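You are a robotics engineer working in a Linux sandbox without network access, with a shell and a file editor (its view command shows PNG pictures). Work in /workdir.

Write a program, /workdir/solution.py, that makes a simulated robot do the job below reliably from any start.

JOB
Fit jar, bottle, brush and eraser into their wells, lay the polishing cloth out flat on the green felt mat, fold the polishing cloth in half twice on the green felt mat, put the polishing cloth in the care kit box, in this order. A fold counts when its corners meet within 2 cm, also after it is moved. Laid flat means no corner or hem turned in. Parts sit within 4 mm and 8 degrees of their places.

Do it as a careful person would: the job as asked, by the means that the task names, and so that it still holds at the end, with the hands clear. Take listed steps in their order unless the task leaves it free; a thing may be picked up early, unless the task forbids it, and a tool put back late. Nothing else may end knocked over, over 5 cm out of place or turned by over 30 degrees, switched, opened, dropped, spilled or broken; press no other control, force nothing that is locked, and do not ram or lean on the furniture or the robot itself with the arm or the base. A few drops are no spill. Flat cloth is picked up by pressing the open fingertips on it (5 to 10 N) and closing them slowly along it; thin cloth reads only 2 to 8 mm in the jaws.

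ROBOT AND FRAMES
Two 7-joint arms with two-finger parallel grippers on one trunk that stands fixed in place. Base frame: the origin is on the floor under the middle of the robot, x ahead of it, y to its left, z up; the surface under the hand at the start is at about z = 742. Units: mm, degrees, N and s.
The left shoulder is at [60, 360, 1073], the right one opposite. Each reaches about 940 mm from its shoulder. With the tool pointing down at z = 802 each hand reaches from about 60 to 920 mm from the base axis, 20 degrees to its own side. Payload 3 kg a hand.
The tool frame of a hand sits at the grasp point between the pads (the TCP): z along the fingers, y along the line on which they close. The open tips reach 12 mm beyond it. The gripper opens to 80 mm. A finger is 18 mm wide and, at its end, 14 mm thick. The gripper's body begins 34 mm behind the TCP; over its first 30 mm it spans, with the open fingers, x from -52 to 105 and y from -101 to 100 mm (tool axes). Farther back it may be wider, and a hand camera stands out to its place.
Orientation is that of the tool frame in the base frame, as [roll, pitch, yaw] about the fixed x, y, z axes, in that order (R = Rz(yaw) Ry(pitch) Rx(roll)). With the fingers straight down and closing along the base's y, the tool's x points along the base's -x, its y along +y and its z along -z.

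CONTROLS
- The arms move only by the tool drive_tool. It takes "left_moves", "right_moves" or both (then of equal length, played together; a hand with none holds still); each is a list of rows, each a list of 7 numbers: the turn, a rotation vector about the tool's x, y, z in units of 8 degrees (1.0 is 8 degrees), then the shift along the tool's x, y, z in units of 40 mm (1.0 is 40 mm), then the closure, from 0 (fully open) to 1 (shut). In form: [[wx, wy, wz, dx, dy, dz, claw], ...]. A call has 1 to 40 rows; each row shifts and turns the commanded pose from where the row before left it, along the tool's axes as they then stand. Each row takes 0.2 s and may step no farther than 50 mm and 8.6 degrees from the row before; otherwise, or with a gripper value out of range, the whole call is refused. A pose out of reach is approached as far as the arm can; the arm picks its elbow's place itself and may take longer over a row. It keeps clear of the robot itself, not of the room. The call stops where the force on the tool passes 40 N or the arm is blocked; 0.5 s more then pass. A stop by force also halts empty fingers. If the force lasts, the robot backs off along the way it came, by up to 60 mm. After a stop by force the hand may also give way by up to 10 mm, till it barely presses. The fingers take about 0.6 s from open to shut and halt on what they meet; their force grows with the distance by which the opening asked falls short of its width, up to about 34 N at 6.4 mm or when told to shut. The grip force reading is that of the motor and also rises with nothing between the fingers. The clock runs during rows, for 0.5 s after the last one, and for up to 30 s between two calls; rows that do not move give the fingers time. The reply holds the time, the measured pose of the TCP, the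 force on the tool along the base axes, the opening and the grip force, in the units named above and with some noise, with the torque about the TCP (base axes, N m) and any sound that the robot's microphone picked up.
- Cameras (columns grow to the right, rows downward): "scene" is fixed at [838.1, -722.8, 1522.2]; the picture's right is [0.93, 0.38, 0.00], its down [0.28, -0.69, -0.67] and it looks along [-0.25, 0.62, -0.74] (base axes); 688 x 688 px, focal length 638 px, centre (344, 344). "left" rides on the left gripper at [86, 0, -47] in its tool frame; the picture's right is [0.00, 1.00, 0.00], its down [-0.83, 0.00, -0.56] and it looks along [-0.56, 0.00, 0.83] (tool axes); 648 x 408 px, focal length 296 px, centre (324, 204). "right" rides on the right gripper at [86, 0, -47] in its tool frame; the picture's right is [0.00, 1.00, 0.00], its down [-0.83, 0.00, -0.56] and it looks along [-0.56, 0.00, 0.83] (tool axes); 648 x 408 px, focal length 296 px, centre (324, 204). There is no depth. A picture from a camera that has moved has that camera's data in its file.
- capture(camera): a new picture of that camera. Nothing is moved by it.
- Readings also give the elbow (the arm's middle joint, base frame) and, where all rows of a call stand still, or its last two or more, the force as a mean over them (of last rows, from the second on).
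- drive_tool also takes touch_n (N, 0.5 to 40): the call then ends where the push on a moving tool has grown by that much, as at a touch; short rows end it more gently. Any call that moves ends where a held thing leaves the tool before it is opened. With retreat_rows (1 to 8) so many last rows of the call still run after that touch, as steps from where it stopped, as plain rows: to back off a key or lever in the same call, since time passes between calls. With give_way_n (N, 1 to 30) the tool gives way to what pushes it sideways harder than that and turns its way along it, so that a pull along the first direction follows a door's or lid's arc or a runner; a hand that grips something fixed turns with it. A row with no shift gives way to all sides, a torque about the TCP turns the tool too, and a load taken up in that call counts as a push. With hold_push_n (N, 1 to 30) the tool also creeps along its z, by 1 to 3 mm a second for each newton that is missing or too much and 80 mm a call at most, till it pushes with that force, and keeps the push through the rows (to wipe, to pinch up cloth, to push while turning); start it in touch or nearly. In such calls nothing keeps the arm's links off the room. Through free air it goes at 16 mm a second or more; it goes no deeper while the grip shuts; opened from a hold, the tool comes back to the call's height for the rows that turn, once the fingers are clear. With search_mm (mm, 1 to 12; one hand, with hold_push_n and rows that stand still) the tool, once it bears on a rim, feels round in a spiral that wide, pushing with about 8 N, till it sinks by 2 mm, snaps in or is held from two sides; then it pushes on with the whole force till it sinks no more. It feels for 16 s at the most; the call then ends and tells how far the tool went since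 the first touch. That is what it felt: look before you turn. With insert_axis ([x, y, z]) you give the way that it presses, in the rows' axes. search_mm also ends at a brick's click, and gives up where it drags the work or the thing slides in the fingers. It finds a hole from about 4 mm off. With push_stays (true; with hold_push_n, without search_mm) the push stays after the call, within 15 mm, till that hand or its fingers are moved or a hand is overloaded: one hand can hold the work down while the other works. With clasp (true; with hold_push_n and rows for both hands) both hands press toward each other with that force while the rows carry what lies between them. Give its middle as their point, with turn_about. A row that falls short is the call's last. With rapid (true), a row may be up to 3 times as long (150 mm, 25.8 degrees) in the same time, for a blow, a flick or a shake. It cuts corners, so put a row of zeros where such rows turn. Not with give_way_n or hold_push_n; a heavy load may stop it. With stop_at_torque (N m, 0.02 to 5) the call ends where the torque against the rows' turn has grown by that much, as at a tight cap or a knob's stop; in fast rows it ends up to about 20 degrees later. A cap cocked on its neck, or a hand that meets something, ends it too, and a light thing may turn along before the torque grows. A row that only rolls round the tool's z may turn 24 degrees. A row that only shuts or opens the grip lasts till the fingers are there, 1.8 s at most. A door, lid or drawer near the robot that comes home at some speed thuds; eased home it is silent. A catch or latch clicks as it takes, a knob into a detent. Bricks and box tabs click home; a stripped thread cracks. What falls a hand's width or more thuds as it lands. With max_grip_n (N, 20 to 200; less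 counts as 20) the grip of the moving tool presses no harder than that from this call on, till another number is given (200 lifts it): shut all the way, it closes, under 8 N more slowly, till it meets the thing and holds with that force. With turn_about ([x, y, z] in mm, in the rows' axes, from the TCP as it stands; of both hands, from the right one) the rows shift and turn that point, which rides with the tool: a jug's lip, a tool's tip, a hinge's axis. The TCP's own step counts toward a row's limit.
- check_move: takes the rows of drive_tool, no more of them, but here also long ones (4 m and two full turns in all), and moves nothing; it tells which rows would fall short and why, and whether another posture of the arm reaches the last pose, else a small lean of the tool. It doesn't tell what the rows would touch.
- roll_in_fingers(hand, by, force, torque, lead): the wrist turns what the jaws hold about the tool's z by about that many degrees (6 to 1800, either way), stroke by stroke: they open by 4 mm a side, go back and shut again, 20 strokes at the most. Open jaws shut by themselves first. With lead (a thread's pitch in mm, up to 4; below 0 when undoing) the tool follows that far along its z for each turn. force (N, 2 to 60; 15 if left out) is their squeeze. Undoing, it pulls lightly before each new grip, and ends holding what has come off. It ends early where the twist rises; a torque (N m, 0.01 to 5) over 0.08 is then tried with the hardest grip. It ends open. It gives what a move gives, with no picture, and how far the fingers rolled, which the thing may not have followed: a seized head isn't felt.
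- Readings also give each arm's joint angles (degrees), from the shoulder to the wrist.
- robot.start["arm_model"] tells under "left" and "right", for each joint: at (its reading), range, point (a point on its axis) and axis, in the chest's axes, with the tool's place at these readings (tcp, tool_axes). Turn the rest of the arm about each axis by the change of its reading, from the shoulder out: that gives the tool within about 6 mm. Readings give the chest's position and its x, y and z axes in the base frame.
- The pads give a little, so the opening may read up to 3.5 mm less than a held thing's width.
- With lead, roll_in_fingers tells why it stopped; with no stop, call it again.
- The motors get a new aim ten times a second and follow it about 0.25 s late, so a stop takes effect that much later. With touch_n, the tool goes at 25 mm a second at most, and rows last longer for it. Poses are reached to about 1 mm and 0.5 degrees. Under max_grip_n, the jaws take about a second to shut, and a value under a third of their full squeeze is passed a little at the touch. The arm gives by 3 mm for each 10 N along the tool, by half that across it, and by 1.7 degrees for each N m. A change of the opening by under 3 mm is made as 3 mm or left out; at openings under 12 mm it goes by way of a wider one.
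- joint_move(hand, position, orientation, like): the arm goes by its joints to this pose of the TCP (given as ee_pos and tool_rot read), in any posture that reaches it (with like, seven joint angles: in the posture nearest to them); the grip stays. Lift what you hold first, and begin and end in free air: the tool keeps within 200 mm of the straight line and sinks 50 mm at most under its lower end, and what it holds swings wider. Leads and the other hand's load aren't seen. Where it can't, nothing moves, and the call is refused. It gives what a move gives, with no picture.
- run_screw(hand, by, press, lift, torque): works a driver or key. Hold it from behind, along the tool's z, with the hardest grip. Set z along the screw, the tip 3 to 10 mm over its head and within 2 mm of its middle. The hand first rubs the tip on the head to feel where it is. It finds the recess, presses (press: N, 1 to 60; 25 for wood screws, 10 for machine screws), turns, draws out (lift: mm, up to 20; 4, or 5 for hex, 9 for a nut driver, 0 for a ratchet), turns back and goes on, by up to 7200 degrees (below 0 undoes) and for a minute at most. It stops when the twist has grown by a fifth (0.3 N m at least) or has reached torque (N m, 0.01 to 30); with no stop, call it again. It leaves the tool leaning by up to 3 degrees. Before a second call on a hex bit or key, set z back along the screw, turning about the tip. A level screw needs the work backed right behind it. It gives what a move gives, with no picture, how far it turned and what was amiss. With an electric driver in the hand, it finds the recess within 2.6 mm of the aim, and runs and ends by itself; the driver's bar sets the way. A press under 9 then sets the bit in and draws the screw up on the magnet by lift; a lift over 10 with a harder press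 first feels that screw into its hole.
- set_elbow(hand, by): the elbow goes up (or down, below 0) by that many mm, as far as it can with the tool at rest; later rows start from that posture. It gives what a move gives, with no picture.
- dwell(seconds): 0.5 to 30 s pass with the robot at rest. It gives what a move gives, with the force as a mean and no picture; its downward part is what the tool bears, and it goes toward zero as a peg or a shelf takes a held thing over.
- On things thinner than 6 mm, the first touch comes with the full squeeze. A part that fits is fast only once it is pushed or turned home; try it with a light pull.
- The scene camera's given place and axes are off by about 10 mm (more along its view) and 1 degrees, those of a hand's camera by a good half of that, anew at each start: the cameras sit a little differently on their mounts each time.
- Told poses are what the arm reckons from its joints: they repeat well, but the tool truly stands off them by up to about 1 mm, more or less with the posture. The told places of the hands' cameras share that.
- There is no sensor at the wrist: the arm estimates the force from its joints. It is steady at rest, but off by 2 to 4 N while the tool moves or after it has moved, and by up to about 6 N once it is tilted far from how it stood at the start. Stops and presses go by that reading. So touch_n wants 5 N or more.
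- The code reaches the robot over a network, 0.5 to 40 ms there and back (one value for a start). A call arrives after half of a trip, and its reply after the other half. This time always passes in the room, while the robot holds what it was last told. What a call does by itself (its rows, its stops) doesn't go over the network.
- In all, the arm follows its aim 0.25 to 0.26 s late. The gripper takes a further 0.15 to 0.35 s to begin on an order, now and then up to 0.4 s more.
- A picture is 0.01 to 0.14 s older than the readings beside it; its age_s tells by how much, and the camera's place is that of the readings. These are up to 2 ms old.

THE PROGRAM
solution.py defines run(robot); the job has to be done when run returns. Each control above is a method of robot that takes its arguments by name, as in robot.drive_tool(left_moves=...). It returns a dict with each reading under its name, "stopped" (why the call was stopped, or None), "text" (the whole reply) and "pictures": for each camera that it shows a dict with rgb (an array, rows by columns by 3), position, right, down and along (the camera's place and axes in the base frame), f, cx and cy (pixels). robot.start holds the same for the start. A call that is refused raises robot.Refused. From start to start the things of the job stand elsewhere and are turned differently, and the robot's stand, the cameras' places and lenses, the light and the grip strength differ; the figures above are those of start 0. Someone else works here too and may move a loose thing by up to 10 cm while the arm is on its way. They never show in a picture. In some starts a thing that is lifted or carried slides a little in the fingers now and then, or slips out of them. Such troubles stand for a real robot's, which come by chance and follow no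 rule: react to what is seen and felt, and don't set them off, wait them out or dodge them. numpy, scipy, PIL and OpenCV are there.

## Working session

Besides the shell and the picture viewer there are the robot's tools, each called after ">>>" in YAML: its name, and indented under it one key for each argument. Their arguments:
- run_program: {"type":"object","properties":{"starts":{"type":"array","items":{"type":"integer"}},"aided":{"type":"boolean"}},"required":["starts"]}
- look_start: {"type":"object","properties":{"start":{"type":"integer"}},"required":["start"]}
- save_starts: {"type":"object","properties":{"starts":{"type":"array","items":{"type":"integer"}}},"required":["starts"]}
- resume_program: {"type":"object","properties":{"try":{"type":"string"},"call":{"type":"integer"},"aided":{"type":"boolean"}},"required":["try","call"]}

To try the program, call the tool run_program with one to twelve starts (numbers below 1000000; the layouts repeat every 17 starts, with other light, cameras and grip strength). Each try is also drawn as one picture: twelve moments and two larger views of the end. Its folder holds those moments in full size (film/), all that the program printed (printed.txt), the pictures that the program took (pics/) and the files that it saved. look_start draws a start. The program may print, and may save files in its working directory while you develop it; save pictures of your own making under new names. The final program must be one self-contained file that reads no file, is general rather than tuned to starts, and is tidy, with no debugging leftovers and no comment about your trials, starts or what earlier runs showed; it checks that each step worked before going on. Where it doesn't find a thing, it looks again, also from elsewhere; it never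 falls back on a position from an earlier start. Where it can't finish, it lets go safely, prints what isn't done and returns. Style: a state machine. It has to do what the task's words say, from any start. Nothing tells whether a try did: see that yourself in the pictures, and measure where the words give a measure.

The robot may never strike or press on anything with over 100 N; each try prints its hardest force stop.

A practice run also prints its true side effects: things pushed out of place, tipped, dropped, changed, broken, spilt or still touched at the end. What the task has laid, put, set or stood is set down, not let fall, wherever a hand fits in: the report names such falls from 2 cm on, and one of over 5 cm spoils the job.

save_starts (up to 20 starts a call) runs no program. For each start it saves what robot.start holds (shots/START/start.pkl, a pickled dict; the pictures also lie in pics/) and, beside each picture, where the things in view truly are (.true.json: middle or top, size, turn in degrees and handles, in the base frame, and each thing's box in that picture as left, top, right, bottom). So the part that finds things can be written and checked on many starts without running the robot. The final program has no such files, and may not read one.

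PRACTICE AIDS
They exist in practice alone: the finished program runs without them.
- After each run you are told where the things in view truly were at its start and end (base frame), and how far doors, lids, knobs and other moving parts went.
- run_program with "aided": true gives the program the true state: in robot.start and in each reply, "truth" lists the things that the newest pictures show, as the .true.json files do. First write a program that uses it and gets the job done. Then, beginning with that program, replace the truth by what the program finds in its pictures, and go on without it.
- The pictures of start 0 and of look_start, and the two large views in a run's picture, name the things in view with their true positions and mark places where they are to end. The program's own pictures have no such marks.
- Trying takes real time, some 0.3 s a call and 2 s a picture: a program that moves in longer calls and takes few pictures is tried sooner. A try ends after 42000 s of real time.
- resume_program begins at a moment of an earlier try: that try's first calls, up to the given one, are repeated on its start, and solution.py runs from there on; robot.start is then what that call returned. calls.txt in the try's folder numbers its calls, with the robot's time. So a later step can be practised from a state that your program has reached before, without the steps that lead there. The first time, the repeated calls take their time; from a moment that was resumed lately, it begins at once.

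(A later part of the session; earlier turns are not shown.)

```bash
cd /workdir && cat m_job.py m_main.py
```

```text
# ---------------------------------------------------------------------------
# The job
# ---------------------------------------------------------------------------

OTHER = {"left": "right", "right": "left"}
SURE = 0.55
PART_GRIP_N = 30


class GiveUp(Exception):
    """The job can't go on."""


@dataclass
class Hold:
    """A part in a hand: grip is the tool's frame in the part's, goal is where the part is going."""
    hand: str
    part: Part
    grip: Frame
    goal: Frame
    into_well: bool
    may_lean: bool = False
    release: np.ndarray = None
    first_look: Frame = None
    misses: int = 0


class Workplace:
    """The robot with what it knows about the table."""

    def __init__(self, robot):
        self.robot = robot
        self.arms = Arms(robot)
        self.cameras = {hand: Camera() for hand in HANDS}
        self.mat = self.box = None
        self.places = {}
        self.hints = {}
        self.seated = []

    def view(self, hand, picture):
        return View(self.cameras[hand], picture, Frame.of_tool(self.arms.pose(hand)), self.arms.opening(hand))

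    def look(self, hand):
        return self.view(hand, self.robot.capture(camera=hand)["pictures"][hand])

    def bring(self, hand, pose, gap=FULL_OPENING, height=TRAVEL_Z):
        """Moves one empty hand to pose, with the other one out of its way."""
        other = OTHER[hand]
        if np.linalg.norm(self.arms.aim[other][:3] - PARK[other][:3]) > 10:
            self.arms.travel({other: PARK[other]}, {other: FULL_OPENING})
        self.arms.travel({hand: pose}, {hand: gap}, height)

    def look_at(self, target, height=1000, turn=0, pitches=STEEP):
        """A picture of target by the hand nearer to it, turned so far from pointing straight at it."""
        hand = "right" if target[1] < 40 else "left"
        yaw = bearing(target[:2] - SHOULDERS[hand][:2]) / 2 + (turn if hand == "right" else -turn)
        self.bring(hand, look_pose(hand, target[:2], height, yaw, pitches))
        return self.look(hand)

    def obstacles(self, but=None):
        return box_obstacles(self.box) + [Obstacle.of_part(part, place) for part, place in self.places.items()
                                          if part != but]

    def floor(self, points):
        """The points moved down or up onto whatever level lies under them."""
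        local = self.box.inverse()(points)
        inside = np.all(np.abs(local[:, :2]) < np.array(BOX_SIZE) / 2, axis=1)
        level = np.where(local[:, 0] > TRAY_CENTRE[0] + TRAY_SIZE[0] / 2, INSERT_TOP, TRAY_FLOOR)
        return np.c_[points[:, :2], np.where(inside, level, MAT_Z)]

    def spots(self, part, points):
        """Those of the points, brought onto the floor, where no other part stands."""
        spots = self.floor(points)
        for other, place in self.places.items():
            if other != part:
                spots = spots[Obstacle.of_part(other, place).beside(spots) > 4]
        return spots

    def spot_part(self, part, views, points):
        """Looks for a part standing over one of the points and notes its place. Returns whether it was found."""
        score, place = find_part(part, views, self.spots(part, points))
        if score < 0.35:
            return False
        model = fit_part(part, views, place, (5, 5, 0), 8 * UP)
        if score > SURE or model.support > 0.7:
            self.places[part] = model.place
        return part in self.places

    def doubt(self, part):
        """Forgets a part's place, but for where to look first."""
        self.hints[part] = self.places.pop(part)(part.middle)

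    def unscreened(self, view):
        return view.behind(*[place(corners(part)) for part, place in self.places.items()])

    def check_box(self, view):
        """Fits the box anew, after a search if it is not where it was."""
        view = self.unscreened(view)
        for start in (lambda: self.box, lambda: find_box([view], self.mat)[1]):
            model = Model(start() or self.box, box_outline(self.seated), (5, 5, 0, 0, 0, 1), darker_inside=True)
            fit([model], [view], (5, 2, 1))
            if model.support > 0.8:
                self.box = model.place
                self.places.update({part: part.seat(self.box) for part in self.seated})
                return

    def sits_in_well(self, part, views):
        seat = part.seat(self.box)
        model = Model(seat, part_outline(part, INSERT_TOP - WELL_FLOOR), (1, 1, 6, 0, 0, 0))
        views = [view.behind(*[place(corners(other)) for other, place in self.places.items() if other != part])
                 for view in views]
        fit([model], views, (5, 2, 1))
        coloured = part_probes(part).agreement(views, seat.origin[None], seat.axes)[0] > 0.1
        miss = model.place.origin - seat.origin
        return coloured and model.support > 0.65 and np.abs(miss[:2]).max() < 4 and -8 < miss[2] < 3

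    def check_seat(self, part, views):
        """Notes the part as seated if the pictures show it down in its well. Returns whether they do."""
        if self.sits_in_well(part, views):
            self.hints.pop(part, None)
            self.places[part] = part.seat(self.box)
            self.seated.append(part)
        return part in self.seated


class PartStates(Workplace):
    """The states that bring the parts into their wells. Each returns the next state."""

    hold = None

    @property
    def part(self):
        return next((part for part in PARTS if part not in self.seated), None)

    def survey(self):
        """Finds mat, box and parts, and learns from them how the hand cameras sit."""
        views = {hand: [] for hand in HANDS}

        def look_from(**targets):
            self.arms.travel({hand: look_pose(hand, *target) for hand, target in targets.items()},
                             dict.fromkeys(HANDS, FULL_OPENING))
            for hand in HANDS:
                views[hand].append(self.look(hand))

        look_from(left=((590, 200), 1030, 0), right=((590, -220), 1030, 0))
        look_from(left=((760, 200), 1030, 0), right=((760, -220), 1030, 0))
        for hand in HANDS:
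            self.cameras[hand].balance(views[hand])
        score, self.mat = find_mat(views["left"] + views["right"])
        if score < SURE:
            return self.survey
        mat = Model(self.mat, mat_outline, (60, 60, 0, 0, 0, 5), darker_inside=True)
        fit([mat], views["left"] + views["right"], (30, 15, 8))
        score, self.box = find_box(views["right"], mat.place)
        if score < SURE:
            return self.survey
        wells, far_end = self.box((90, 0, 0))[:2], mat.place((-40, 290, 0))[:2]
        look_from(left=(far_end, 960, -90), right=(wells, 900, 0))
        look_from(left=(far_end, 930, -20), right=(wells, 890, 80))
        look_from(left=(far_end, 960, 50), right=(wells, 900, 155))
        everything = views["left"] + views["right"]
        fit([mat], everything, (30, 20, 12, 6), self.cameras.values())
        box = Model(find_box(views["right"], mat.place)[1], box_outline(()), (15, 15, 0, 0, 0, 5), darker_inside=True)
        fit([mat, box], everything, (6, 4, 2, 1, 1), self.cameras.values())
        if min(mat.support, box.support) < 0.75:
            return self.survey
        self.mat, self.box = mat.place, box.place
        for part in PARTS:
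            self.spot_part(part, views["left"][:3] + views["right"][:2], self.mat(part_area()))
        return self.choose_part

    def choose_part(self):
        if self.part is None:
            return self.study_cloth
        if self.hints:
            return self.inspect_part
        return self.take_part if len(self.places) == len(PARTS) else self.search_part

    def search_part(self):
        """Looks from one place after another for a part whose place is not known."""
        part = next(part for part in PARTS if part not in self.places)
        area, best = self.mat(part_area()), (0.4, None)
        for offset, turn in (((-60, -80), 0), ((-60, 160), 0), ((-40, -300), 0), ((80, -80), 70), ((80, 160), 70),
                             ((-200, 0), 0), ((40, -300), 90), ((-60, 330), 0)):
            view = self.look_at(self.mat((*offset, 0)), 1020, turn)
            if self.spot_part(part, [view], area):
                return self.choose_part
            best = max(best, find_any_way(part, [view], self.spots(part, area[::3])), key=lambda found: found[0])
            if best[0] > 0.8:
                break
        if best[1] is None:
            raise GiveUp(f"the {part.name} was not found")
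        self.hints[part] = best[1](part.middle)
        return self.inspect_part

    def inspect_part(self):
        """Looks from three sides at the place where a part should be, and finds how it stands or lies."""
        part, hint = self.hints.popitem()
        views = [self.look_at(hint, 910, turn, SLANTING) for turn in (-50, 20, 100)]
        if np.linalg.norm(hint - self.box.origin) < 220:
            self.check_box(views[1].behind(hint + lattice(*[(-30, 30)] * 3)))
        if part is not self.part or not self.check_seat(part, views):
            merit, place = find_any_way(part, [self.unscreened(view) for view in views], self.spots(part, around(hint, 130, 6)))
            if merit > SURE:
                self.places[part] = place
        return self.choose_part

    def free_places(self, part, near):
        """Places on the mat or in the tray where a part can be stood, the roomiest and nearest first."""
        spots = self.mat(lattice(np.arange(-130, 0, 25), np.arange(-130, 150, 25), (0,)))
        spots = spots[spots[:, 1] < 40]
        room = np.min([obstacle.beside(spots) for obstacle in self.obstacles(but=part)], axis=0)
        spots = np.vstack([spots, self.box((*TRAY_CENTRE, TRAY_FLOOR - MAT_Z))])
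        order = np.argsort(-np.minimum([*room, 95], 110) + np.linalg.norm(spots - near, axis=1) / 20)
        return [Frame.upright(*spots[k], self.mat.yaw + yaw) for k in order[:3] for yaw in (90 * (part is ERASER), 45, 135)]

    def plan_transfer(self, part):
        """The hold and grasp that take a part to its well, else to a free place to stand or lie on, or None."""
        place, obstacles, seat = self.places[part], self.obstacles(but=part), part.seat(self.box)
        fallen, free = place.tilt > UPRIGHT, self.free_places(part, place.origin)
        options = [("right", seat)] * (not fallen) + list(product(HANDS[::-1], free))
        if fallen:
            as_it_lies = [Frame(spot.origin - place.axes @ part.middle * (1, 1, 0), place.axes) for spot in free[::3]]
            options += product(HANDS[::-1], [laid_down(part, spot) for spot in free] + as_it_lies)
        for hand, goal in options:
            transfer = best_transfer(hand, part, place, goal, obstacles)
            if transfer:
                grasp, side, grip = transfer
                return Hold(hand, part, grip, goal, goal is seat, fallen), grasp, side
        return None

    def free_part(self):
        """Draws a part that is hemmed in toward more room, under the shut fingertips."""
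        part, arms = self.part, self.arms
        place, obstacles = self.places[part], self.obstacles(but=part)
        middle, points = place(part.middle), place(corners(part))
        top = points[points[:, 2] > points[:, 2].max() - 3].mean(axis=0) + TIP_LENGTH * UP
        taller = [obstacle for obstacle in obstacles if obstacle.top > middle[2]] or obstacles
        way = max((vec(*40 * heading(self.box.yaw + turn), 0, 0, 0, 0) for turn in range(0, 360, 45)),
                  key=lambda way: min(obstacle.beside(middle + way[:3]) for obstacle in taller))

        def comfort(hand, pose):
            return min(ease(hand, step, 0, obstacles, 2.0) for step in (pose, pose + way)) - abs(pose[4]) / 100

        hand, pose = max(((hand, vec(*top, yaw, pitch, 0)) for hand, yaw, pitch in product(HANDS, range(-180, 181, 30), (0, 25))),
                         key=lambda choice: comfort(*choice))
        if comfort(hand, pose) < -0.3:
            raise GiveUp(f"no hand can get at the {part.name}")
        self.bring(hand, at_height(pose, TRAVEL_Z), 1)
        self.doubt(part)
        arms.go(hand, raised(pose, 12), step=25)
        arms.go(hand, raised(pose, -6), step=3, rest=0, touch_n=6)
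        arms.go(hand, arms.aim[hand] + way, step=5)
        return self.choose_part

    def take_part(self):
        part, arms = self.part, self.arms
        plan = self.plan_transfer(part)
        if plan is None:
            return self.free_part
        hold, grasp, side = plan
        hand = hold.hand
        self.bring(hand, at_height(grasp, TRAVEL_Z), open_gap(part, hold.grip))
        views = [self.look(hand)]
        if not self.still_there(part, views[0]):
            return self.choose_part
        arms.go(hand, at_height(grasp, max(grasp[2] + 35, Obstacle.of_part(part, side).top + 20)), step=30)
        views.append(self.look(hand))
        model = fit_part(part, views, side, *((vec(2, 2, 2), 1) if hold.may_lean else ((5, 5, 0), 5 * UP)))
        self.doubt(part)
        if model.support < 0.55:
            return self.choose_part
        grasp = (model.place @ hold.grip).as_pose(grasp[3])
        arms.go(hand, raised(grasp, 25), step=25, rest=0)
        if arms.go(hand, grasp, step=5, touch_n=10):
            return self.choose_part
        arms.home_in(hand, grasp, tolerance=0.8, tries=3)
        arms.set_gap({hand: 0}, max_grip_n=PART_GRIP_N)
        miss = model.place.inverse()(arms.pose(hand)[:3]) - hold.grip.origin
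        closing = hold.grip.axes[:, 1]
        hold.grip = Frame(hold.grip.origin + miss - closing * (miss @ closing), hold.grip.axes)
        self.hold = hold
        if not self.holding():
            return self.let_go
        if part.round:
            hold.first_look = self.in_hand(self.look(hand), hold.grip.inverse(), [(0, 0)], 2)
        return self.carry_part

    def still_there(self, part, view):
        """Checks the loose parts in a close picture; False if the part to take or a neighbour has been moved."""
        for other, place in list(self.places.items()):
            if other in self.seated or (other != part and not view.lookup(view.clear, view.project(place(corners(other)))).all()):
                continue
            model = Model(place, part_outline(other), (3, 3, 0, 0, 0, 0))
            fit([model], [view], (4, 2))
            if model.support < 0.6 and part_probes(other).agreement([view], place.origin[None], place.axes)[0] < 0.3:
                self.doubt(other)
        return not self.hints

    def holding(self):
        return -6 < self.arms.opening(self.hold.hand) - self.hold.part.span(self.hold.grip) < 4

    def in_hand(self, view, start, slides, slack):
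        """The held part's frame in the tool's: the best fit from start on, with each of some slides (ahead, up)."""
        closing = self.hold.grip.axes[:, 1]
        freedom = (*(0.4 + slack * (1 - np.abs(closing))), *(slack * np.abs(closing)))
        models = [Model(view.tool @ start.nudged(vec(*(ahead * np.cross(closing, UP) + up * UP), 0, 0, 0)),
                        part_outline(self.hold.part), freedom) for ahead, up in slides]
        for model in models:
            fit([model], [view], (4, 2, 1))
        best = max(enumerate(models), key=lambda pair: pair[1].support - 0.01 * pair[0])[1]
        return view.tool.inverse() @ best.place

    def slid_grip(self, view):
        """The grip as it is now, judged by how the part has shifted in the picture since it was taken."""
        hold = self.hold
        now = self.in_hand(view, hold.first_look, [(0, 0), (0, -6), (7, -4), (-7, -4), (0, -12)], 5)
        return hold.grip @ hold.first_look @ now.inverse()

    def carry_part(self):
        hold, arms = self.hold, self.arms
        start, obstacles = arms.aim[hold.hand], self.obstacles()
        _, hold.release = best_release(hold.hand, hold.part, hold.grip, hold.goal, obstacles, start[3], hold.may_lean)
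        hover = raised(hold.release, 15 + (INSERT_TOP - WELL_FLOOR) * hold.into_well)
        cargo = hold.grip.inverse()(np.vstack([band.vertices[::5] for band in LOOKS[hold.part]]))
        arms.go(hold.hand, *low_route(hold.hand, start, hover, cargo, obstacles), hover, step=35)
        if not self.holding():
            return self.let_go
        return self.insert_part if hold.into_well else self.stand_part

    def insert_part(self):
        """Lowers the part into its well; where it meets the rim, it comes again a little to one side."""
        hold, arms = self.hold, self.arms
        hand, view = hold.hand, self.look(hold.hand)
        self.check_box(view.behind((view.tool @ hold.grip.inverse())(corners(hold.part))))
        seat = hold.part.seat(self.box)
        if np.linalg.norm(seat.origin - hold.goal.origin) > 5:
            hold.goal = seat
            return self.carry_part
        seat = seat @ hold.goal.inverse() @ Frame.of_tool(hold.release) @ hold.grip.inverse()
        grip = self.slid_grip(view) if hold.part.round else hold.grip
        slide = (hold.grip @ grip.inverse())(hold.part.middle) - hold.part.middle
        sunk_grip = Frame(hold.grip.origin - slide[2] * UP, hold.grip.axes)
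        if hold.misses >= 6 or np.linalg.norm(slide) > 11:
            hold.grip, hold.goal, hold.into_well = sunk_grip, self.free_places(hold.part, seat.origin)[0], False
            return self.carry_part
        if (np.linalg.norm(slide[:2]) < 2) != (hold.misses == 1):
            grip = sunk_grip
        offset = heading(135 * hold.misses) * min(0.4 * hold.misses + 0.5, 2.2) * (hold.misses > hold.part.round)
        release = (seat @ grip).as_pose(hold.release[3]) + vec(*offset, 0, 0, 0, 0)
        depth = INSERT_TOP - WELL_FLOOR
        arms.go(hand, raised(release, depth + 5), step=8)
        arms.home_in(hand, raised(release, depth + 5), grip.inverse().origin)
        entry = arms.aim[hand]
        if not arms.go(hand, raised(entry, -10), step=2.5, rest=0, touch_n=6):
            arms.go(hand, raised(entry, -depth - 9), step=3, rest=0, touch_n=7)
        if not self.holding() or arms.pose(hand)[2] < release[2] + depth / 2:
            return self.let_go
        hold.misses += 1
        arms.go(hand, raised(release, depth + 8), step=8)
        return self.insert_part if self.holding() else self.let_go

    def stand_part(self):
        hold = self.hold
        self.arms.go(hold.hand, raised(hold.release, -6), step=3, rest=0, touch_n=6)
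        return self.let_go

    def let_go(self):
        """Opens the fingers, lifts them clear, and sees whether the part sits in its well."""
        hold, arms, self.hold = self.hold, self.arms, None
        hand, part = hold.hand, hold.part
        pose = arms.aim[hand]
        self.hints[part] = (Frame.of_tool(pose) @ hold.grip.inverse())(part.middle)
        if arms.opening(hand) > 15:
            arms.set_gap({hand: min(FULL_OPENING, arms.opening(hand) + (8 if hold.into_well else 20))})
        arms.go(hand, at_height(pose, max(pose[2], TRAVEL_Z)), step=25)
        if hold.into_well:
            view = self.look(hand)
            self.check_box(view.behind(part.seat(self.box)(corners(part))))
            self.check_seat(part, [view])
        return self.choose_part


def part_area():
    return lattice(np.arange(-300, 240, 5), np.arange(-450, 450, 5), (0,))
class Job(ClothStates):
    """Runs the states one after another, each a limited number of times."""

    VISITS = 14

    def run(self, state):
        visits = Counter()
        try:
            while state:
                visits[state.__name__, self.part] += 1
                if visits[state.__name__, self.part] > self.VISITS and state != self.choose_part:
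                    raise GiveUp(f"{state.__name__} does not succeed")
                state = state()
        except Exception as reason:
            print(f"Stopped: {reason}.")
        undone = [f"fit the {part.name}" for part in PARTS if part not in self.seated] + [*CLOTH_STEPS[self.steps_done:]]
        print("Not done: " + ", ".join(undone) + "." if undone else "Done.")
        with suppress(self.robot.Refused):
            self.withdraw()

    def withdraw(self):
        """Sets down whatever a hand still holds, and takes both hands clear."""
        arms = self.arms
        for hand in HANDS:
            if arms.gap[hand] == 0 and arms.opening(hand) > 1:
                arms.go(hand, at_height(arms.aim[hand], MAT_Z + 20), step=5, touch_n=6)
                arms.set_gap({hand: min(FULL_OPENING, arms.opening(hand) + 20)})
        arms.travel(PARK, dict.fromkeys(HANDS, FULL_OPENING))


def run(robot):
    job = Job(robot)
    job.run(job.survey)
```

```bash
cd /workdir && cat m_cloth.py
```

```text
# ---------------------------------------------------------------------------
# The cloth
# ---------------------------------------------------------------------------

HALF = CLOTH_SIDE / 2
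CLOTH_GRIP_N = 20
PINCH_GAP = 57
GATHERED_GAP = 22
SCOOPED_GAP = 16
SCOOP_REACH = 47
JOG_DISTANCE = 70
FIRST_ASIDE = -40
AHEAD, LEFT, BACK, RIGHT = 0.0, 90.0, 180.0, -90.0
SIDE = {"left": 1, "right": -1}
PRESSING_HAND = np.vstack([HAND_BODY, finger_points(FULL_OPENING)])
CLOTH_STEPS = ("lay the cloth flat", "fold it once", "fold it a second time", "put it in the box")
DRAW_Z = 808.0
DRAW_PATH = ((-115, 180), (-110, 103), (-70, 33), (-5, -10), (58, -55))
TRAIL = 115.0

# How far the fingertips are aimed below the face of flat cloth; the arm gives, with about 2 N for each mm.
STROKE_DEPTH = 5.0
SLIDE_DEPTH = 3.3
PINCH_DEPTH = 4.4
SCOOP_DEPTH = {"left": 6.6, "right": 4.4}
PAT_DEPTH = -1.1

# The ways of both hands with the cloth: how far along (the second fold's as a share of its way) and how high.
FIRST_LIFT = ((0, 800), (0, 830), (-50, 900))
FIRST_LAY = ((-20, 880), (40, 830), (100, 785), (130, 763))
SECOND_LIFT = ((0.04, 792),)
SECOND_LAY = ((0.19, 812), (0.38, 830), (0.61, 822), (0.81, 794), (0.93, 777), (1, 766))


def touching(pose):
    """The pose at the height where the fingertips just meet flat cloth."""
    return at_height(pose, MAT_Z + TIP_LENGTH + 2.5 + pose[4] / 10)


def drawn_apart(poses):
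    """Poses high over those of both hands, with more room between them."""
    back = vec(*80 * heading(poses["right"][3]), 0, 0, 0, 0)
    return {"left": at_height(poses["left"], TRAVEL_Z), "right": at_height(poses["right"], TRAVEL_Z) - back}


class ClothWork(PartStates):
    """Looking at the cloth, sliding it and pinching it."""

    cloth = None

    @property
    def home(self):
        """Where the cloth's middle should be for folding."""
        return vec(self.mat.origin[0] - MAT_SIZE[0] / 2 + HALF + 14, 100)

    @property
    def tray(self):
        return self.box @ Frame.upright(*TRAY_CENTRE, 0, 0)

    @property
    def box_side(self):
        return self.box.origin[1] + BOX_SIZE[1] / 2

    def see_cloth(self, level=MAT_Z + 2):
        """Looks from above, from one place after another, till the cloth's whole rim has been seen."""
        target = self.cloth.centre if self.cloth else self.mat((0, 270, 0))[:2]
        views = []
        for turn, elsewhere in ((0, (0, 0)), (40, (0, 300)), (-40, (-60, -300)), (0, (-250, 0)), (70, (0, 0))):
            views.append(self.unscreened(self.look_at(target - (40, 0), 1030, turn)))
            cloth = Silhouette(views, self.mat.origin, level)
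            if cloth.whole:
                self.cloth = cloth
                return cloth
            target = (cloth.centre + cloth.cut.mean(axis=0)) / 2 if cloth.found else self.mat((*elsewhere, 0))[:2]
        raise GiveUp("the cloth was not found")

    def cloth_stayed(self, hand, slack):
        return self.cloth.stayed(self.unscreened(self.look(hand)), slack)

    def hover(self, poses, height, **options):
        """Takes the hands to that height over the cloth. Returns why they stopped, or None."""
        return self.arms.move({hand: [raised(touching(pose), height)] for hand, pose in poses.items()}, **options)

    def bear_down(self, poses, depth):
        """Presses the fingertips on the cloth, by one depth or by one for each hand. Returns the aims."""
        self.hover(poses, 3, step=15, rest=0)
        depths = depth if isinstance(depth, dict) else dict.fromkeys(poses, depth)
        pressed = {hand: raised(touching(pose), -depths[hand]) for hand, pose in poses.items()}
        self.arms.move({hand: [pose] for hand, pose in pressed.items()}, step=3)
        return pressed

    def plan_slide(self, start, end):
        """The hand and poses that get farthest along a slide; start and end are x, y and the hand's yaw."""
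        fence = Obstacle(self.mat @ Frame.upright(0, MAT_SIZE[1] / 2 + 115, 0, 0), (500, 100), 0, TRAVEL_Z)
        obstacles, choices = self.obstacles() + [fence], []
        for hand, flip, pitch in product(HANDS, (-180, 0, 180), (0, 10, 18)):
            poses = [touching(vec(x, y, 0, yaw + flip, pitch, 0)) for x, y, yaw in np.linspace(start, end, 21)]
            margins = [min(reach_margin(hand, pose), 3 * clearance(Frame.of_tool(pose)(PRESSING_HAND), obstacles) - 15)
                       for pose in poses]
            count = next((k for k, margin in enumerate(margins) if margin < 0), len(poses))
            if count > 1:
                twist = abs(poses[count // 2][3] - bearing(poses[count // 2][:2] - SHOULDERS[hand][:2]))
                merit = count - pitch / 20 + min(40, *margins[:count]) / 40 - twist / 400
                choices.append((merit, hand, poses[0], poses[count - 1]))
        return max(choices, key=lambda choice: choice[0])[1:] if choices else None

    def slide_cloth(self, start, end, depth=SLIDE_DEPTH):
        """Slides the cloth under the open fingertips, if it still lies where it did."""
        plan, arms = self.plan_slide(start, end), self.arms
        if plan is None:
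            return
        hand, first, last = plan
        self.bring(hand, at_height(first, TRAVEL_Z))
        if not self.cloth_stayed(hand, 20):
            return
        arms.go(hand, raised(first, 45), rest=0)
        height = self.bear_down({hand: first}, depth)[hand][2]
        arms.go(hand, at_height(last, height), step=25, turn=5, rest=0)
        arms.go(hand, raised(arms.aim[hand], 50), step=30, rest=0)
        self.cloth.centre = self.cloth.centre + (last - first)[:2] * 0.8

    def work_fingers(self, poses, goal, drift=(0, 0)):
        """Takes the fingers of pressed hands slowly to an opening; the hands drift by so much for each mm of it."""
        arms, first = self.arms, max(map(self.arms.opening, poses))

        def paths(gaps):
            return {hand: [pose + (first - gap) * vec(*drift, 0, 0, 0, 0) for gap in gaps] for hand, pose in poses.items()}

        for _ in range(8):
            now = max(map(arms.opening, poses), key=lambda opening: abs(opening - goal))
            if abs(now - goal) < 3:
                break
            gaps = np.linspace(now, goal, 1 + round(abs(now - goal) / 5))[1:]
            if arms.play(paths(gaps), dict.fromkeys(poses, gaps), max_grip_n=200):
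                arms.move(paths([max(map(arms.opening, poses))]), gaps={hand: arms.opening(hand) for hand in poses})

    def shut_on_cloth(self, poses, height, force=CLOTH_GRIP_N):
        """Takes the pressure off the mat, with the hands at that height over the cloth, and shuts the fingers."""
        for _ in range(3):
            if not self.hover(poses, height, step=4):
                break
        for _ in range(4):
            stopped = self.arms.set_gap(dict.fromkeys(poses, 0), max_grip_n=force)
            if not stopped and all(self.arms.opening(hand) < 10 for hand in poses):
                break

    def spread_out(self, poses, gap, depth, drift=(0, 0)):
        """Opens the fingers while they press lightly, which spreads a ridge or a curl flat, and lifts them off."""
        self.work_fingers(self.bear_down(poses, depth), gap, drift)
        self.lift_off()

    def lift_off(self):
        self.arms.move({hand: [raised(self.arms.aim[hand], 45)] for hand in HANDS}, step=15, rest=0)

    def part_hands(self):
        self.arms.move({hand: [pose] for hand, pose in drawn_apart(self.arms.aim).items()}, rest=0)

    def holding_cloth(self, hands):
        """Whether each of the hands has two layers or more between its fingers."""
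        return all(1.6 < self.arms.opening(hand) < 10 for hand in hands)

    def bring_both(self, poses, gap):
        """Brings both hands to their poses over the cloth, if it still lies where it did. Returns whether it does."""
        self.arms.travel(drawn_apart(poses), dict.fromkeys(HANDS, gap))
        stayed = all(self.cloth_stayed(hand, 13) for hand in HANDS)
        if stayed:
            self.arms.move({hand: [pose] for hand, pose in poses.items()}, step=30)
        return stayed

    def carry_cloth(self, poses, way, rows, **options):
        """Moves both upright hands from their poses along way, to the lengths and heights in rows."""
        self.arms.move({hand: [vec(*pose[:2] + way * along, z, *pose[3:5], 0) for along, z in rows]
                        for hand, pose in poses.items()}, **options)

    def square_corner(self, direction, floor):
        """Closes the fingers on the floor across the open corner, which pushes back the layers that stand out."""
        arms, rim = self.arms, self.cloth.rim
        out, side = heading(direction), heading(direction + 90)
        tip = (rim @ out).max()
        across = rim[np.abs(rim @ out - tip + 20) < 1.5] @ side
        spot, wide = out * (tip - 11) + side * (across.max() + across.min()) / 2, min(FULL_OPENING, np.ptp(across) + 14)
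        choices = [(hand, vec(*spot, floor + TIP_LENGTH, wrap(direction) + flip, 0, 0))
                   for hand, flip in product(HANDS, (0, -180, 180))]
        hand, pose = max(choices, key=lambda choice: min(reach_margin(*choice), 40))
        if hand_clearance(raised(pose, 5), wide, self.obstacles()) < 1:
            return
        self.bring(hand, at_height(pose, 850), wide)
        if not self.cloth_stayed(hand, 8):
            return
        low = raised(pose, -1.2)
        arms.go(hand, raised(pose, 30), step=30, rest=0)
        arms.go(hand, raised(pose, 5), step=12, rest=0)
        arms.go(hand, low, step=3)
        for gap in (40, 30, 20):
            self.work_fingers({hand: low}, gap)
            arms.set_gap({hand: wide}, rows=2)
        arms.go(hand, raised(pose, 60), step=25, rest=0)


class ClothStates(ClothWork):
    """The states that smooth the cloth, fold it and put it away. Each returns the next state."""

    strokes = 0
    steps_done = 0

    def study_cloth(self):
        cloth = self.see_cloth()
        self.steps_done = int(cloth.flat)
        if not cloth.spread:
            return self.smooth_cloth
        if not cloth.flat:
            return self.free_corner
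        if np.all(np.abs(cloth.centre - self.home) < (15, 30)) and abs(cloth.yaw) < 8:
            return self.fold_once
        return self.centre_cloth

    def smooth_cloth(self):
        """Draws the cloth along the mat by its leading edge; what trails behind unrolls on the felt."""
        cloth = self.cloth
        ends = {RIGHT: self.box_side + 75, LEFT: self.mat.origin[1] + 365}
        way = RIGHT if cloth.centre[1] > sum(ends.values()) / 2 else LEFT
        bunched = cloth.share < 0.5
        aside = FIRST_ASIDE if bunched and way == RIGHT else (0, 0, 70, 70, -70, -70)[self.strokes % 6]
        point, facing = cloth.edge(way + cloth.yaw, aside)
        point = point - heading(facing) * 18
        self.slide_cloth(vec(*point, facing), vec(point[0] + self.home[0] - cloth.centre[0], ends[way], way), STROKE_DEPTH)
        self.strokes += 1
        return self.study_cloth

    def free_corner(self):
        """Draws the cloth by a corner that is tucked in, then away from it, so that the tuck pulls out."""
        _, corner, outward = self.cloth.worst_corner()
        out, tip = heading(outward), self.cloth.rim[np.argmin(np.linalg.norm(self.cloth.rim - corner, axis=1))]
        self.strokes += 1
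        if self.strokes % 2:
            self.slide_cloth(vec(*tip - 45 * out, outward + 90), vec(*tip - 5 * out, outward + 90))
        else:
            self.slide_cloth(vec(*tip - 120 * out, outward), vec(*tip - 200 * out, outward))
        return self.study_cloth

    def centre_cloth(self):
        """Draws the flat cloth to where it is folded, by the edge that leads on the way there."""
        cloth = self.cloth
        way = 90 * round(bearing(self.home - cloth.centre) / 90)
        reach = 70 if way == AHEAD else HALF - 25
        self.slide_cloth(vec(*cloth.centre + heading(way + cloth.yaw) * reach, way + cloth.yaw),
                         vec(*self.home + heading(way) * reach, way))
        return self.study_cloth

    def fold_once(self):
        """Pinches the middle line, lifts it till the halves hang together, and lays them down toward the robot."""
        arms = self.arms
        near_left, near_right, far_right, far_left = self.cloth.corners(self.cloth.yaw)
        left, right = (near_left + far_left) / 2, (near_right + far_right) / 2
        yaw = bearing(right - left)
        inward = heading(yaw + RIGHT)
        poses = {"left": vec(*left + 35 * heading(yaw), MAT_Z + 45, yaw, 0, 0),
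                 "right": vec(*right - 35 * heading(yaw), MAT_Z + 45, yaw + 180, 0, 0)}
        if not self.bring_both(poses, PINCH_GAP):
            return self.study_cloth
        self.work_fingers(self.bear_down(poses, PINCH_DEPTH), GATHERED_GAP)
        self.shut_on_cloth(poses, 1.5)
        if not self.holding_cloth(HANDS):
            arms.set_gap(dict.fromkeys(HANDS, GATHERED_GAP))
            self.spread_out(poses, PINCH_GAP, PINCH_DEPTH)
            self.part_hands()
            return self.study_cloth
        self.carry_cloth(poses, inward, FIRST_LIFT, step=22, rest=2)
        self.carry_cloth(poses, inward, FIRST_LAY, step=15, rest=0)
        arms.set_gap(dict.fromkeys(HANDS, 24))
        self.lift_off()
        self.part_hands()
        self.cloth.centre = self.cloth.centre + 70 * inward
        return self.place_strip

    def place_strip(self):
        """Slides the once folded cloth to where both hands reach all along it."""
        cloth, goal = self.see_cloth(), self.home + (-82, 28)
        if not cloth.folded(1):
            return self.study_cloth
        self.steps_done = 2
        within_reach = all(reach_margin(hand, touching(pose)) > 2 for hand, pose in self.scoop_poses().items())
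        if within_reach and abs(cloth.yaw) < 4 and -8 < cloth.centre[0] - goal[0] < 45 and -50 < cloth.centre[1] - goal[1] < 15:
            return self.fold_twice
        self.slide_cloth(vec(*cloth.centre, cloth.yaw), vec(*goal, 0))
        return self.place_strip

    def scoop_poses(self):
        """Both hands back to back at the strip's right end, each with one finger on the cloth and one on the mat."""
        cloth, poses = self.cloth, {}
        inward, open_side = heading(cloth.yaw + LEFT), cloth.edge(cloth.yaw, -100, 60)[0]
        for hand, inset, pitch, turn in (("left", 24, 15, -180), ("right", 134, 20, 0)):
            hem = cloth.edge(cloth.yaw + RIGHT, 35 * SIDE[hand], 50)[0]
            spot = open_side - inset * heading(cloth.yaw) + inward * ((hem - open_side) @ inward + SCOOP_REACH - PINCH_GAP / 2)
            poses[hand] = vec(*spot, MAT_Z + 45, cloth.yaw + turn, pitch, -3.5 * SIDE[hand])
        return poses

    def layer_left_lying(self, pinched):
        """Whether cloth still lies on the mat where the left hand has lifted the strip's end."""
        spots = Frame.upright(*pinched[:2], MAT_Z + 2, self.cloth.yaw)(lattice(np.arange(-20, 10, 2), np.arange(-28, -15, 2), (0,)))
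        view = self.look("left")
        pixels = view.project(spots)
        shown = view.lookup(view.clear, pixels)
        return np.sum(view.lookup(redness(view), pixels)[shown] > 0.07) > 0.12 * shown.sum()

    def fold_twice(self):
        """Scoops up both layers at the strip's right end and lays them on its left end."""
        cloth, arms, poses = self.cloth, self.arms, self.scoop_poses()
        inward = heading(cloth.yaw + LEFT)
        if not self.bring_both(poses, PINCH_GAP):
            return self.place_strip
        self.work_fingers(self.bear_down(poses, SCOOP_DEPTH), SCOOPED_GAP, inward / 2)
        held = {hand: pose + vec(*inward * (PINCH_GAP - 12) / 2, 0, 0, 0, 0) for hand, pose in poses.items()}
        self.shut_on_cloth(held, 0)
        way = inward * ((cloth.edge(cloth.yaw + LEFT)[0] - (held["left"] + held["right"])[:2] / 2) @ inward - 43)
        self.carry_cloth(held, way, SECOND_LIFT, step=18)
        if not self.holding_cloth(["left"]) or arms.opening("right") < 1.2 or self.layer_left_lying(held["left"]):
            self.hover(held, 4, step=15)
            self.work_fingers(dict(arms.aim), PINCH_GAP, inward / 2)
            self.lift_off()
            self.part_hands()
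            return self.place_strip
        self.carry_cloth(held, way, SECOND_LAY, step=18)
        self.work_fingers(dict(arms.aim), 50, -inward / 2)
        self.lift_off()
        pats = {hand: pose * (1, 1, 1, 1, 1, 0) + vec(*way - 25 * inward, 0, 0, 0, 0) for hand, pose in held.items()}
        arms.move({hand: [at_height(pose, MAT_Z + 60)] for hand, pose in pats.items()}, step=25, gaps=dict.fromkeys(HANDS, 6))
        self.spread_out(pats, 60, PAT_DEPTH, -inward / 2)
        self.part_hands()
        cloth.centre = cloth.centre + 85 * inward
        return self.place_packet

    def place_packet(self):
        """Slides the twice folded cloth to where the way into the box begins."""
        cloth, start = self.see_cloth(MAT_Z + 6), self.tray((-5, 320, 0))[:2]
        if cloth.folded(1):
            return self.place_strip
        if not cloth.folded(2):
            raise GiveUp("the second fold is not neat")
        self.steps_done = 3
        if np.all(np.abs(cloth.centre - start) < (15, 30)) and abs(cloth.yaw) < 10:
            return self.square_packet
        self.slide_cloth(vec(*cloth.centre, cloth.yaw), vec(*start, 0))
        return self.place_packet

    def square_packet(self):
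        self.square_corner(self.cloth.yaw + 45, MAT_Z)
        return self.take_packet

    def take_packet(self):
        """Shuts the fingers across the corner where the two creases meet."""
        arms, cloth = self.arms, self.see_cloth(MAT_Z + 6)
        _, tip, _, far = cloth.corners(cloth.yaw)
        pose = touching(vec(*tip + 18 * unit(far - tip), 0, bearing(far - tip), 0, 0))
        self.bring("right", at_height(pose, TRAVEL_Z))
        if not self.cloth_stayed("right", 10):
            return self.place_packet
        arms.go("right", raised(pose, 35), rest=0)
        self.work_fingers(self.bear_down({"right": pose}, SLIDE_DEPTH), GATHERED_GAP)
        self.shut_on_cloth({"right": pose}, -0.5, 200)
        if self.holding_cloth(["right"]):
            return self.stow_packet
        arms.go("right", raised(pose, 50), gap=FULL_OPENING)
        return self.take_packet

    def stow_packet(self):
        """Draws the folded cloth over the box's wall. Its layers stay in line as long as it trails and never hangs."""
        arms = self.arms
        start = arms.aim["right"]
        tail, poses = start[:2] + TRAIL * heading(start[3]), [at_height(start, 785)]
        stops = [start[:2], *self.tray(np.insert(DRAW_PATH, 2, 0, axis=1))[:, :2]]
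        for point in np.vstack([np.linspace(first, last, 2 + int(np.linalg.norm(last - first) / 14))[1:] for first, last in zip(stops, stops[1:])]):
            tail = point + TRAIL * unit(tail - point)
            pose = vec(*point, DRAW_Z, bearing(tail - point), -15, 0)
            poses.append(raised(pose, max(0.0, 10 - hand_clearance(pose, 0, self.obstacles()))))
        arms.go("right", *poses, step=16, rest=2)
        arms.set_gap({"right": 24})
        clear = arms.aim["right"] + vec(*-25 * heading(poses[-1][3]), 35, 0, 0, 0)
        arms.go("right", clear, raised(clear, 40), step=15)
        return self.jog_packet

    def see_in_tray(self):
        view = self.look_at(self.tray((-20, 0, 0)), 1000)
        self.check_box(view)
        self.cloth = Silhouette([self.unscreened(view)], self.mat.origin, TRAY_FLOOR + 6)
        return self.cloth

    def jog_packet(self):
        """Slides the folded cloth into a corner of the tray, whose walls push back the layers that stand out."""
        arms, cloth = self.arms, self.see_in_tray()
        goal = self.tray((JOG_DISTANCE - TRAY_SIZE[0] / 2, TRAY_SIZE[1] / 2 - JOG_DISTANCE, 0))[:2]
        first, last = (vec(*middle + 20 * heading(yaw - 45), TRAY_FLOOR + TIP_LENGTH + 3, yaw - 45, 0, 0)
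                       for middle, yaw in ((cloth.centre, cloth.yaw), (goal, self.box.yaw)))
        self.bring("right", at_height(first, TRAVEL_Z), 60)
        arms.go("right", raised(first, 12), step=25, rest=0)
        arms.go("right", first, step=4)
        arms.go("right", last, step=8, rest=2)
        arms.go("right", raised(last, 15), raised(last, 60), step=15, rest=0)
        return self.check_packet

    def check_packet(self):
        cloth = self.see_in_tray()
        inside = np.abs(self.tray.inverse()(np.insert(cloth.rim, 2, 0, axis=1))[:, :2]) < np.array(TRAY_SIZE) / 2 + 15
        if not (cloth.folded(2) and inside.all()):
            raise GiveUp("the cloth does not lie neatly in the box")
        self.steps_done = 4
        return self.check_parts

    def check_parts(self):
        """Sees, from as many sides as it takes, that every part still sits in its well."""
        doubtful = PARTS
        for turn in (0, 70, 140, -60):
            view = self.look_at(self.box((100, 0, 0)), 905, turn)
            self.check_box(view)
            doubtful = [part for part in doubtful if not self.sits_in_well(part, [view])]
            if not doubtful:
                break
        self.seated = [part for part in PARTS if part not in doubtful]
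        return None
```

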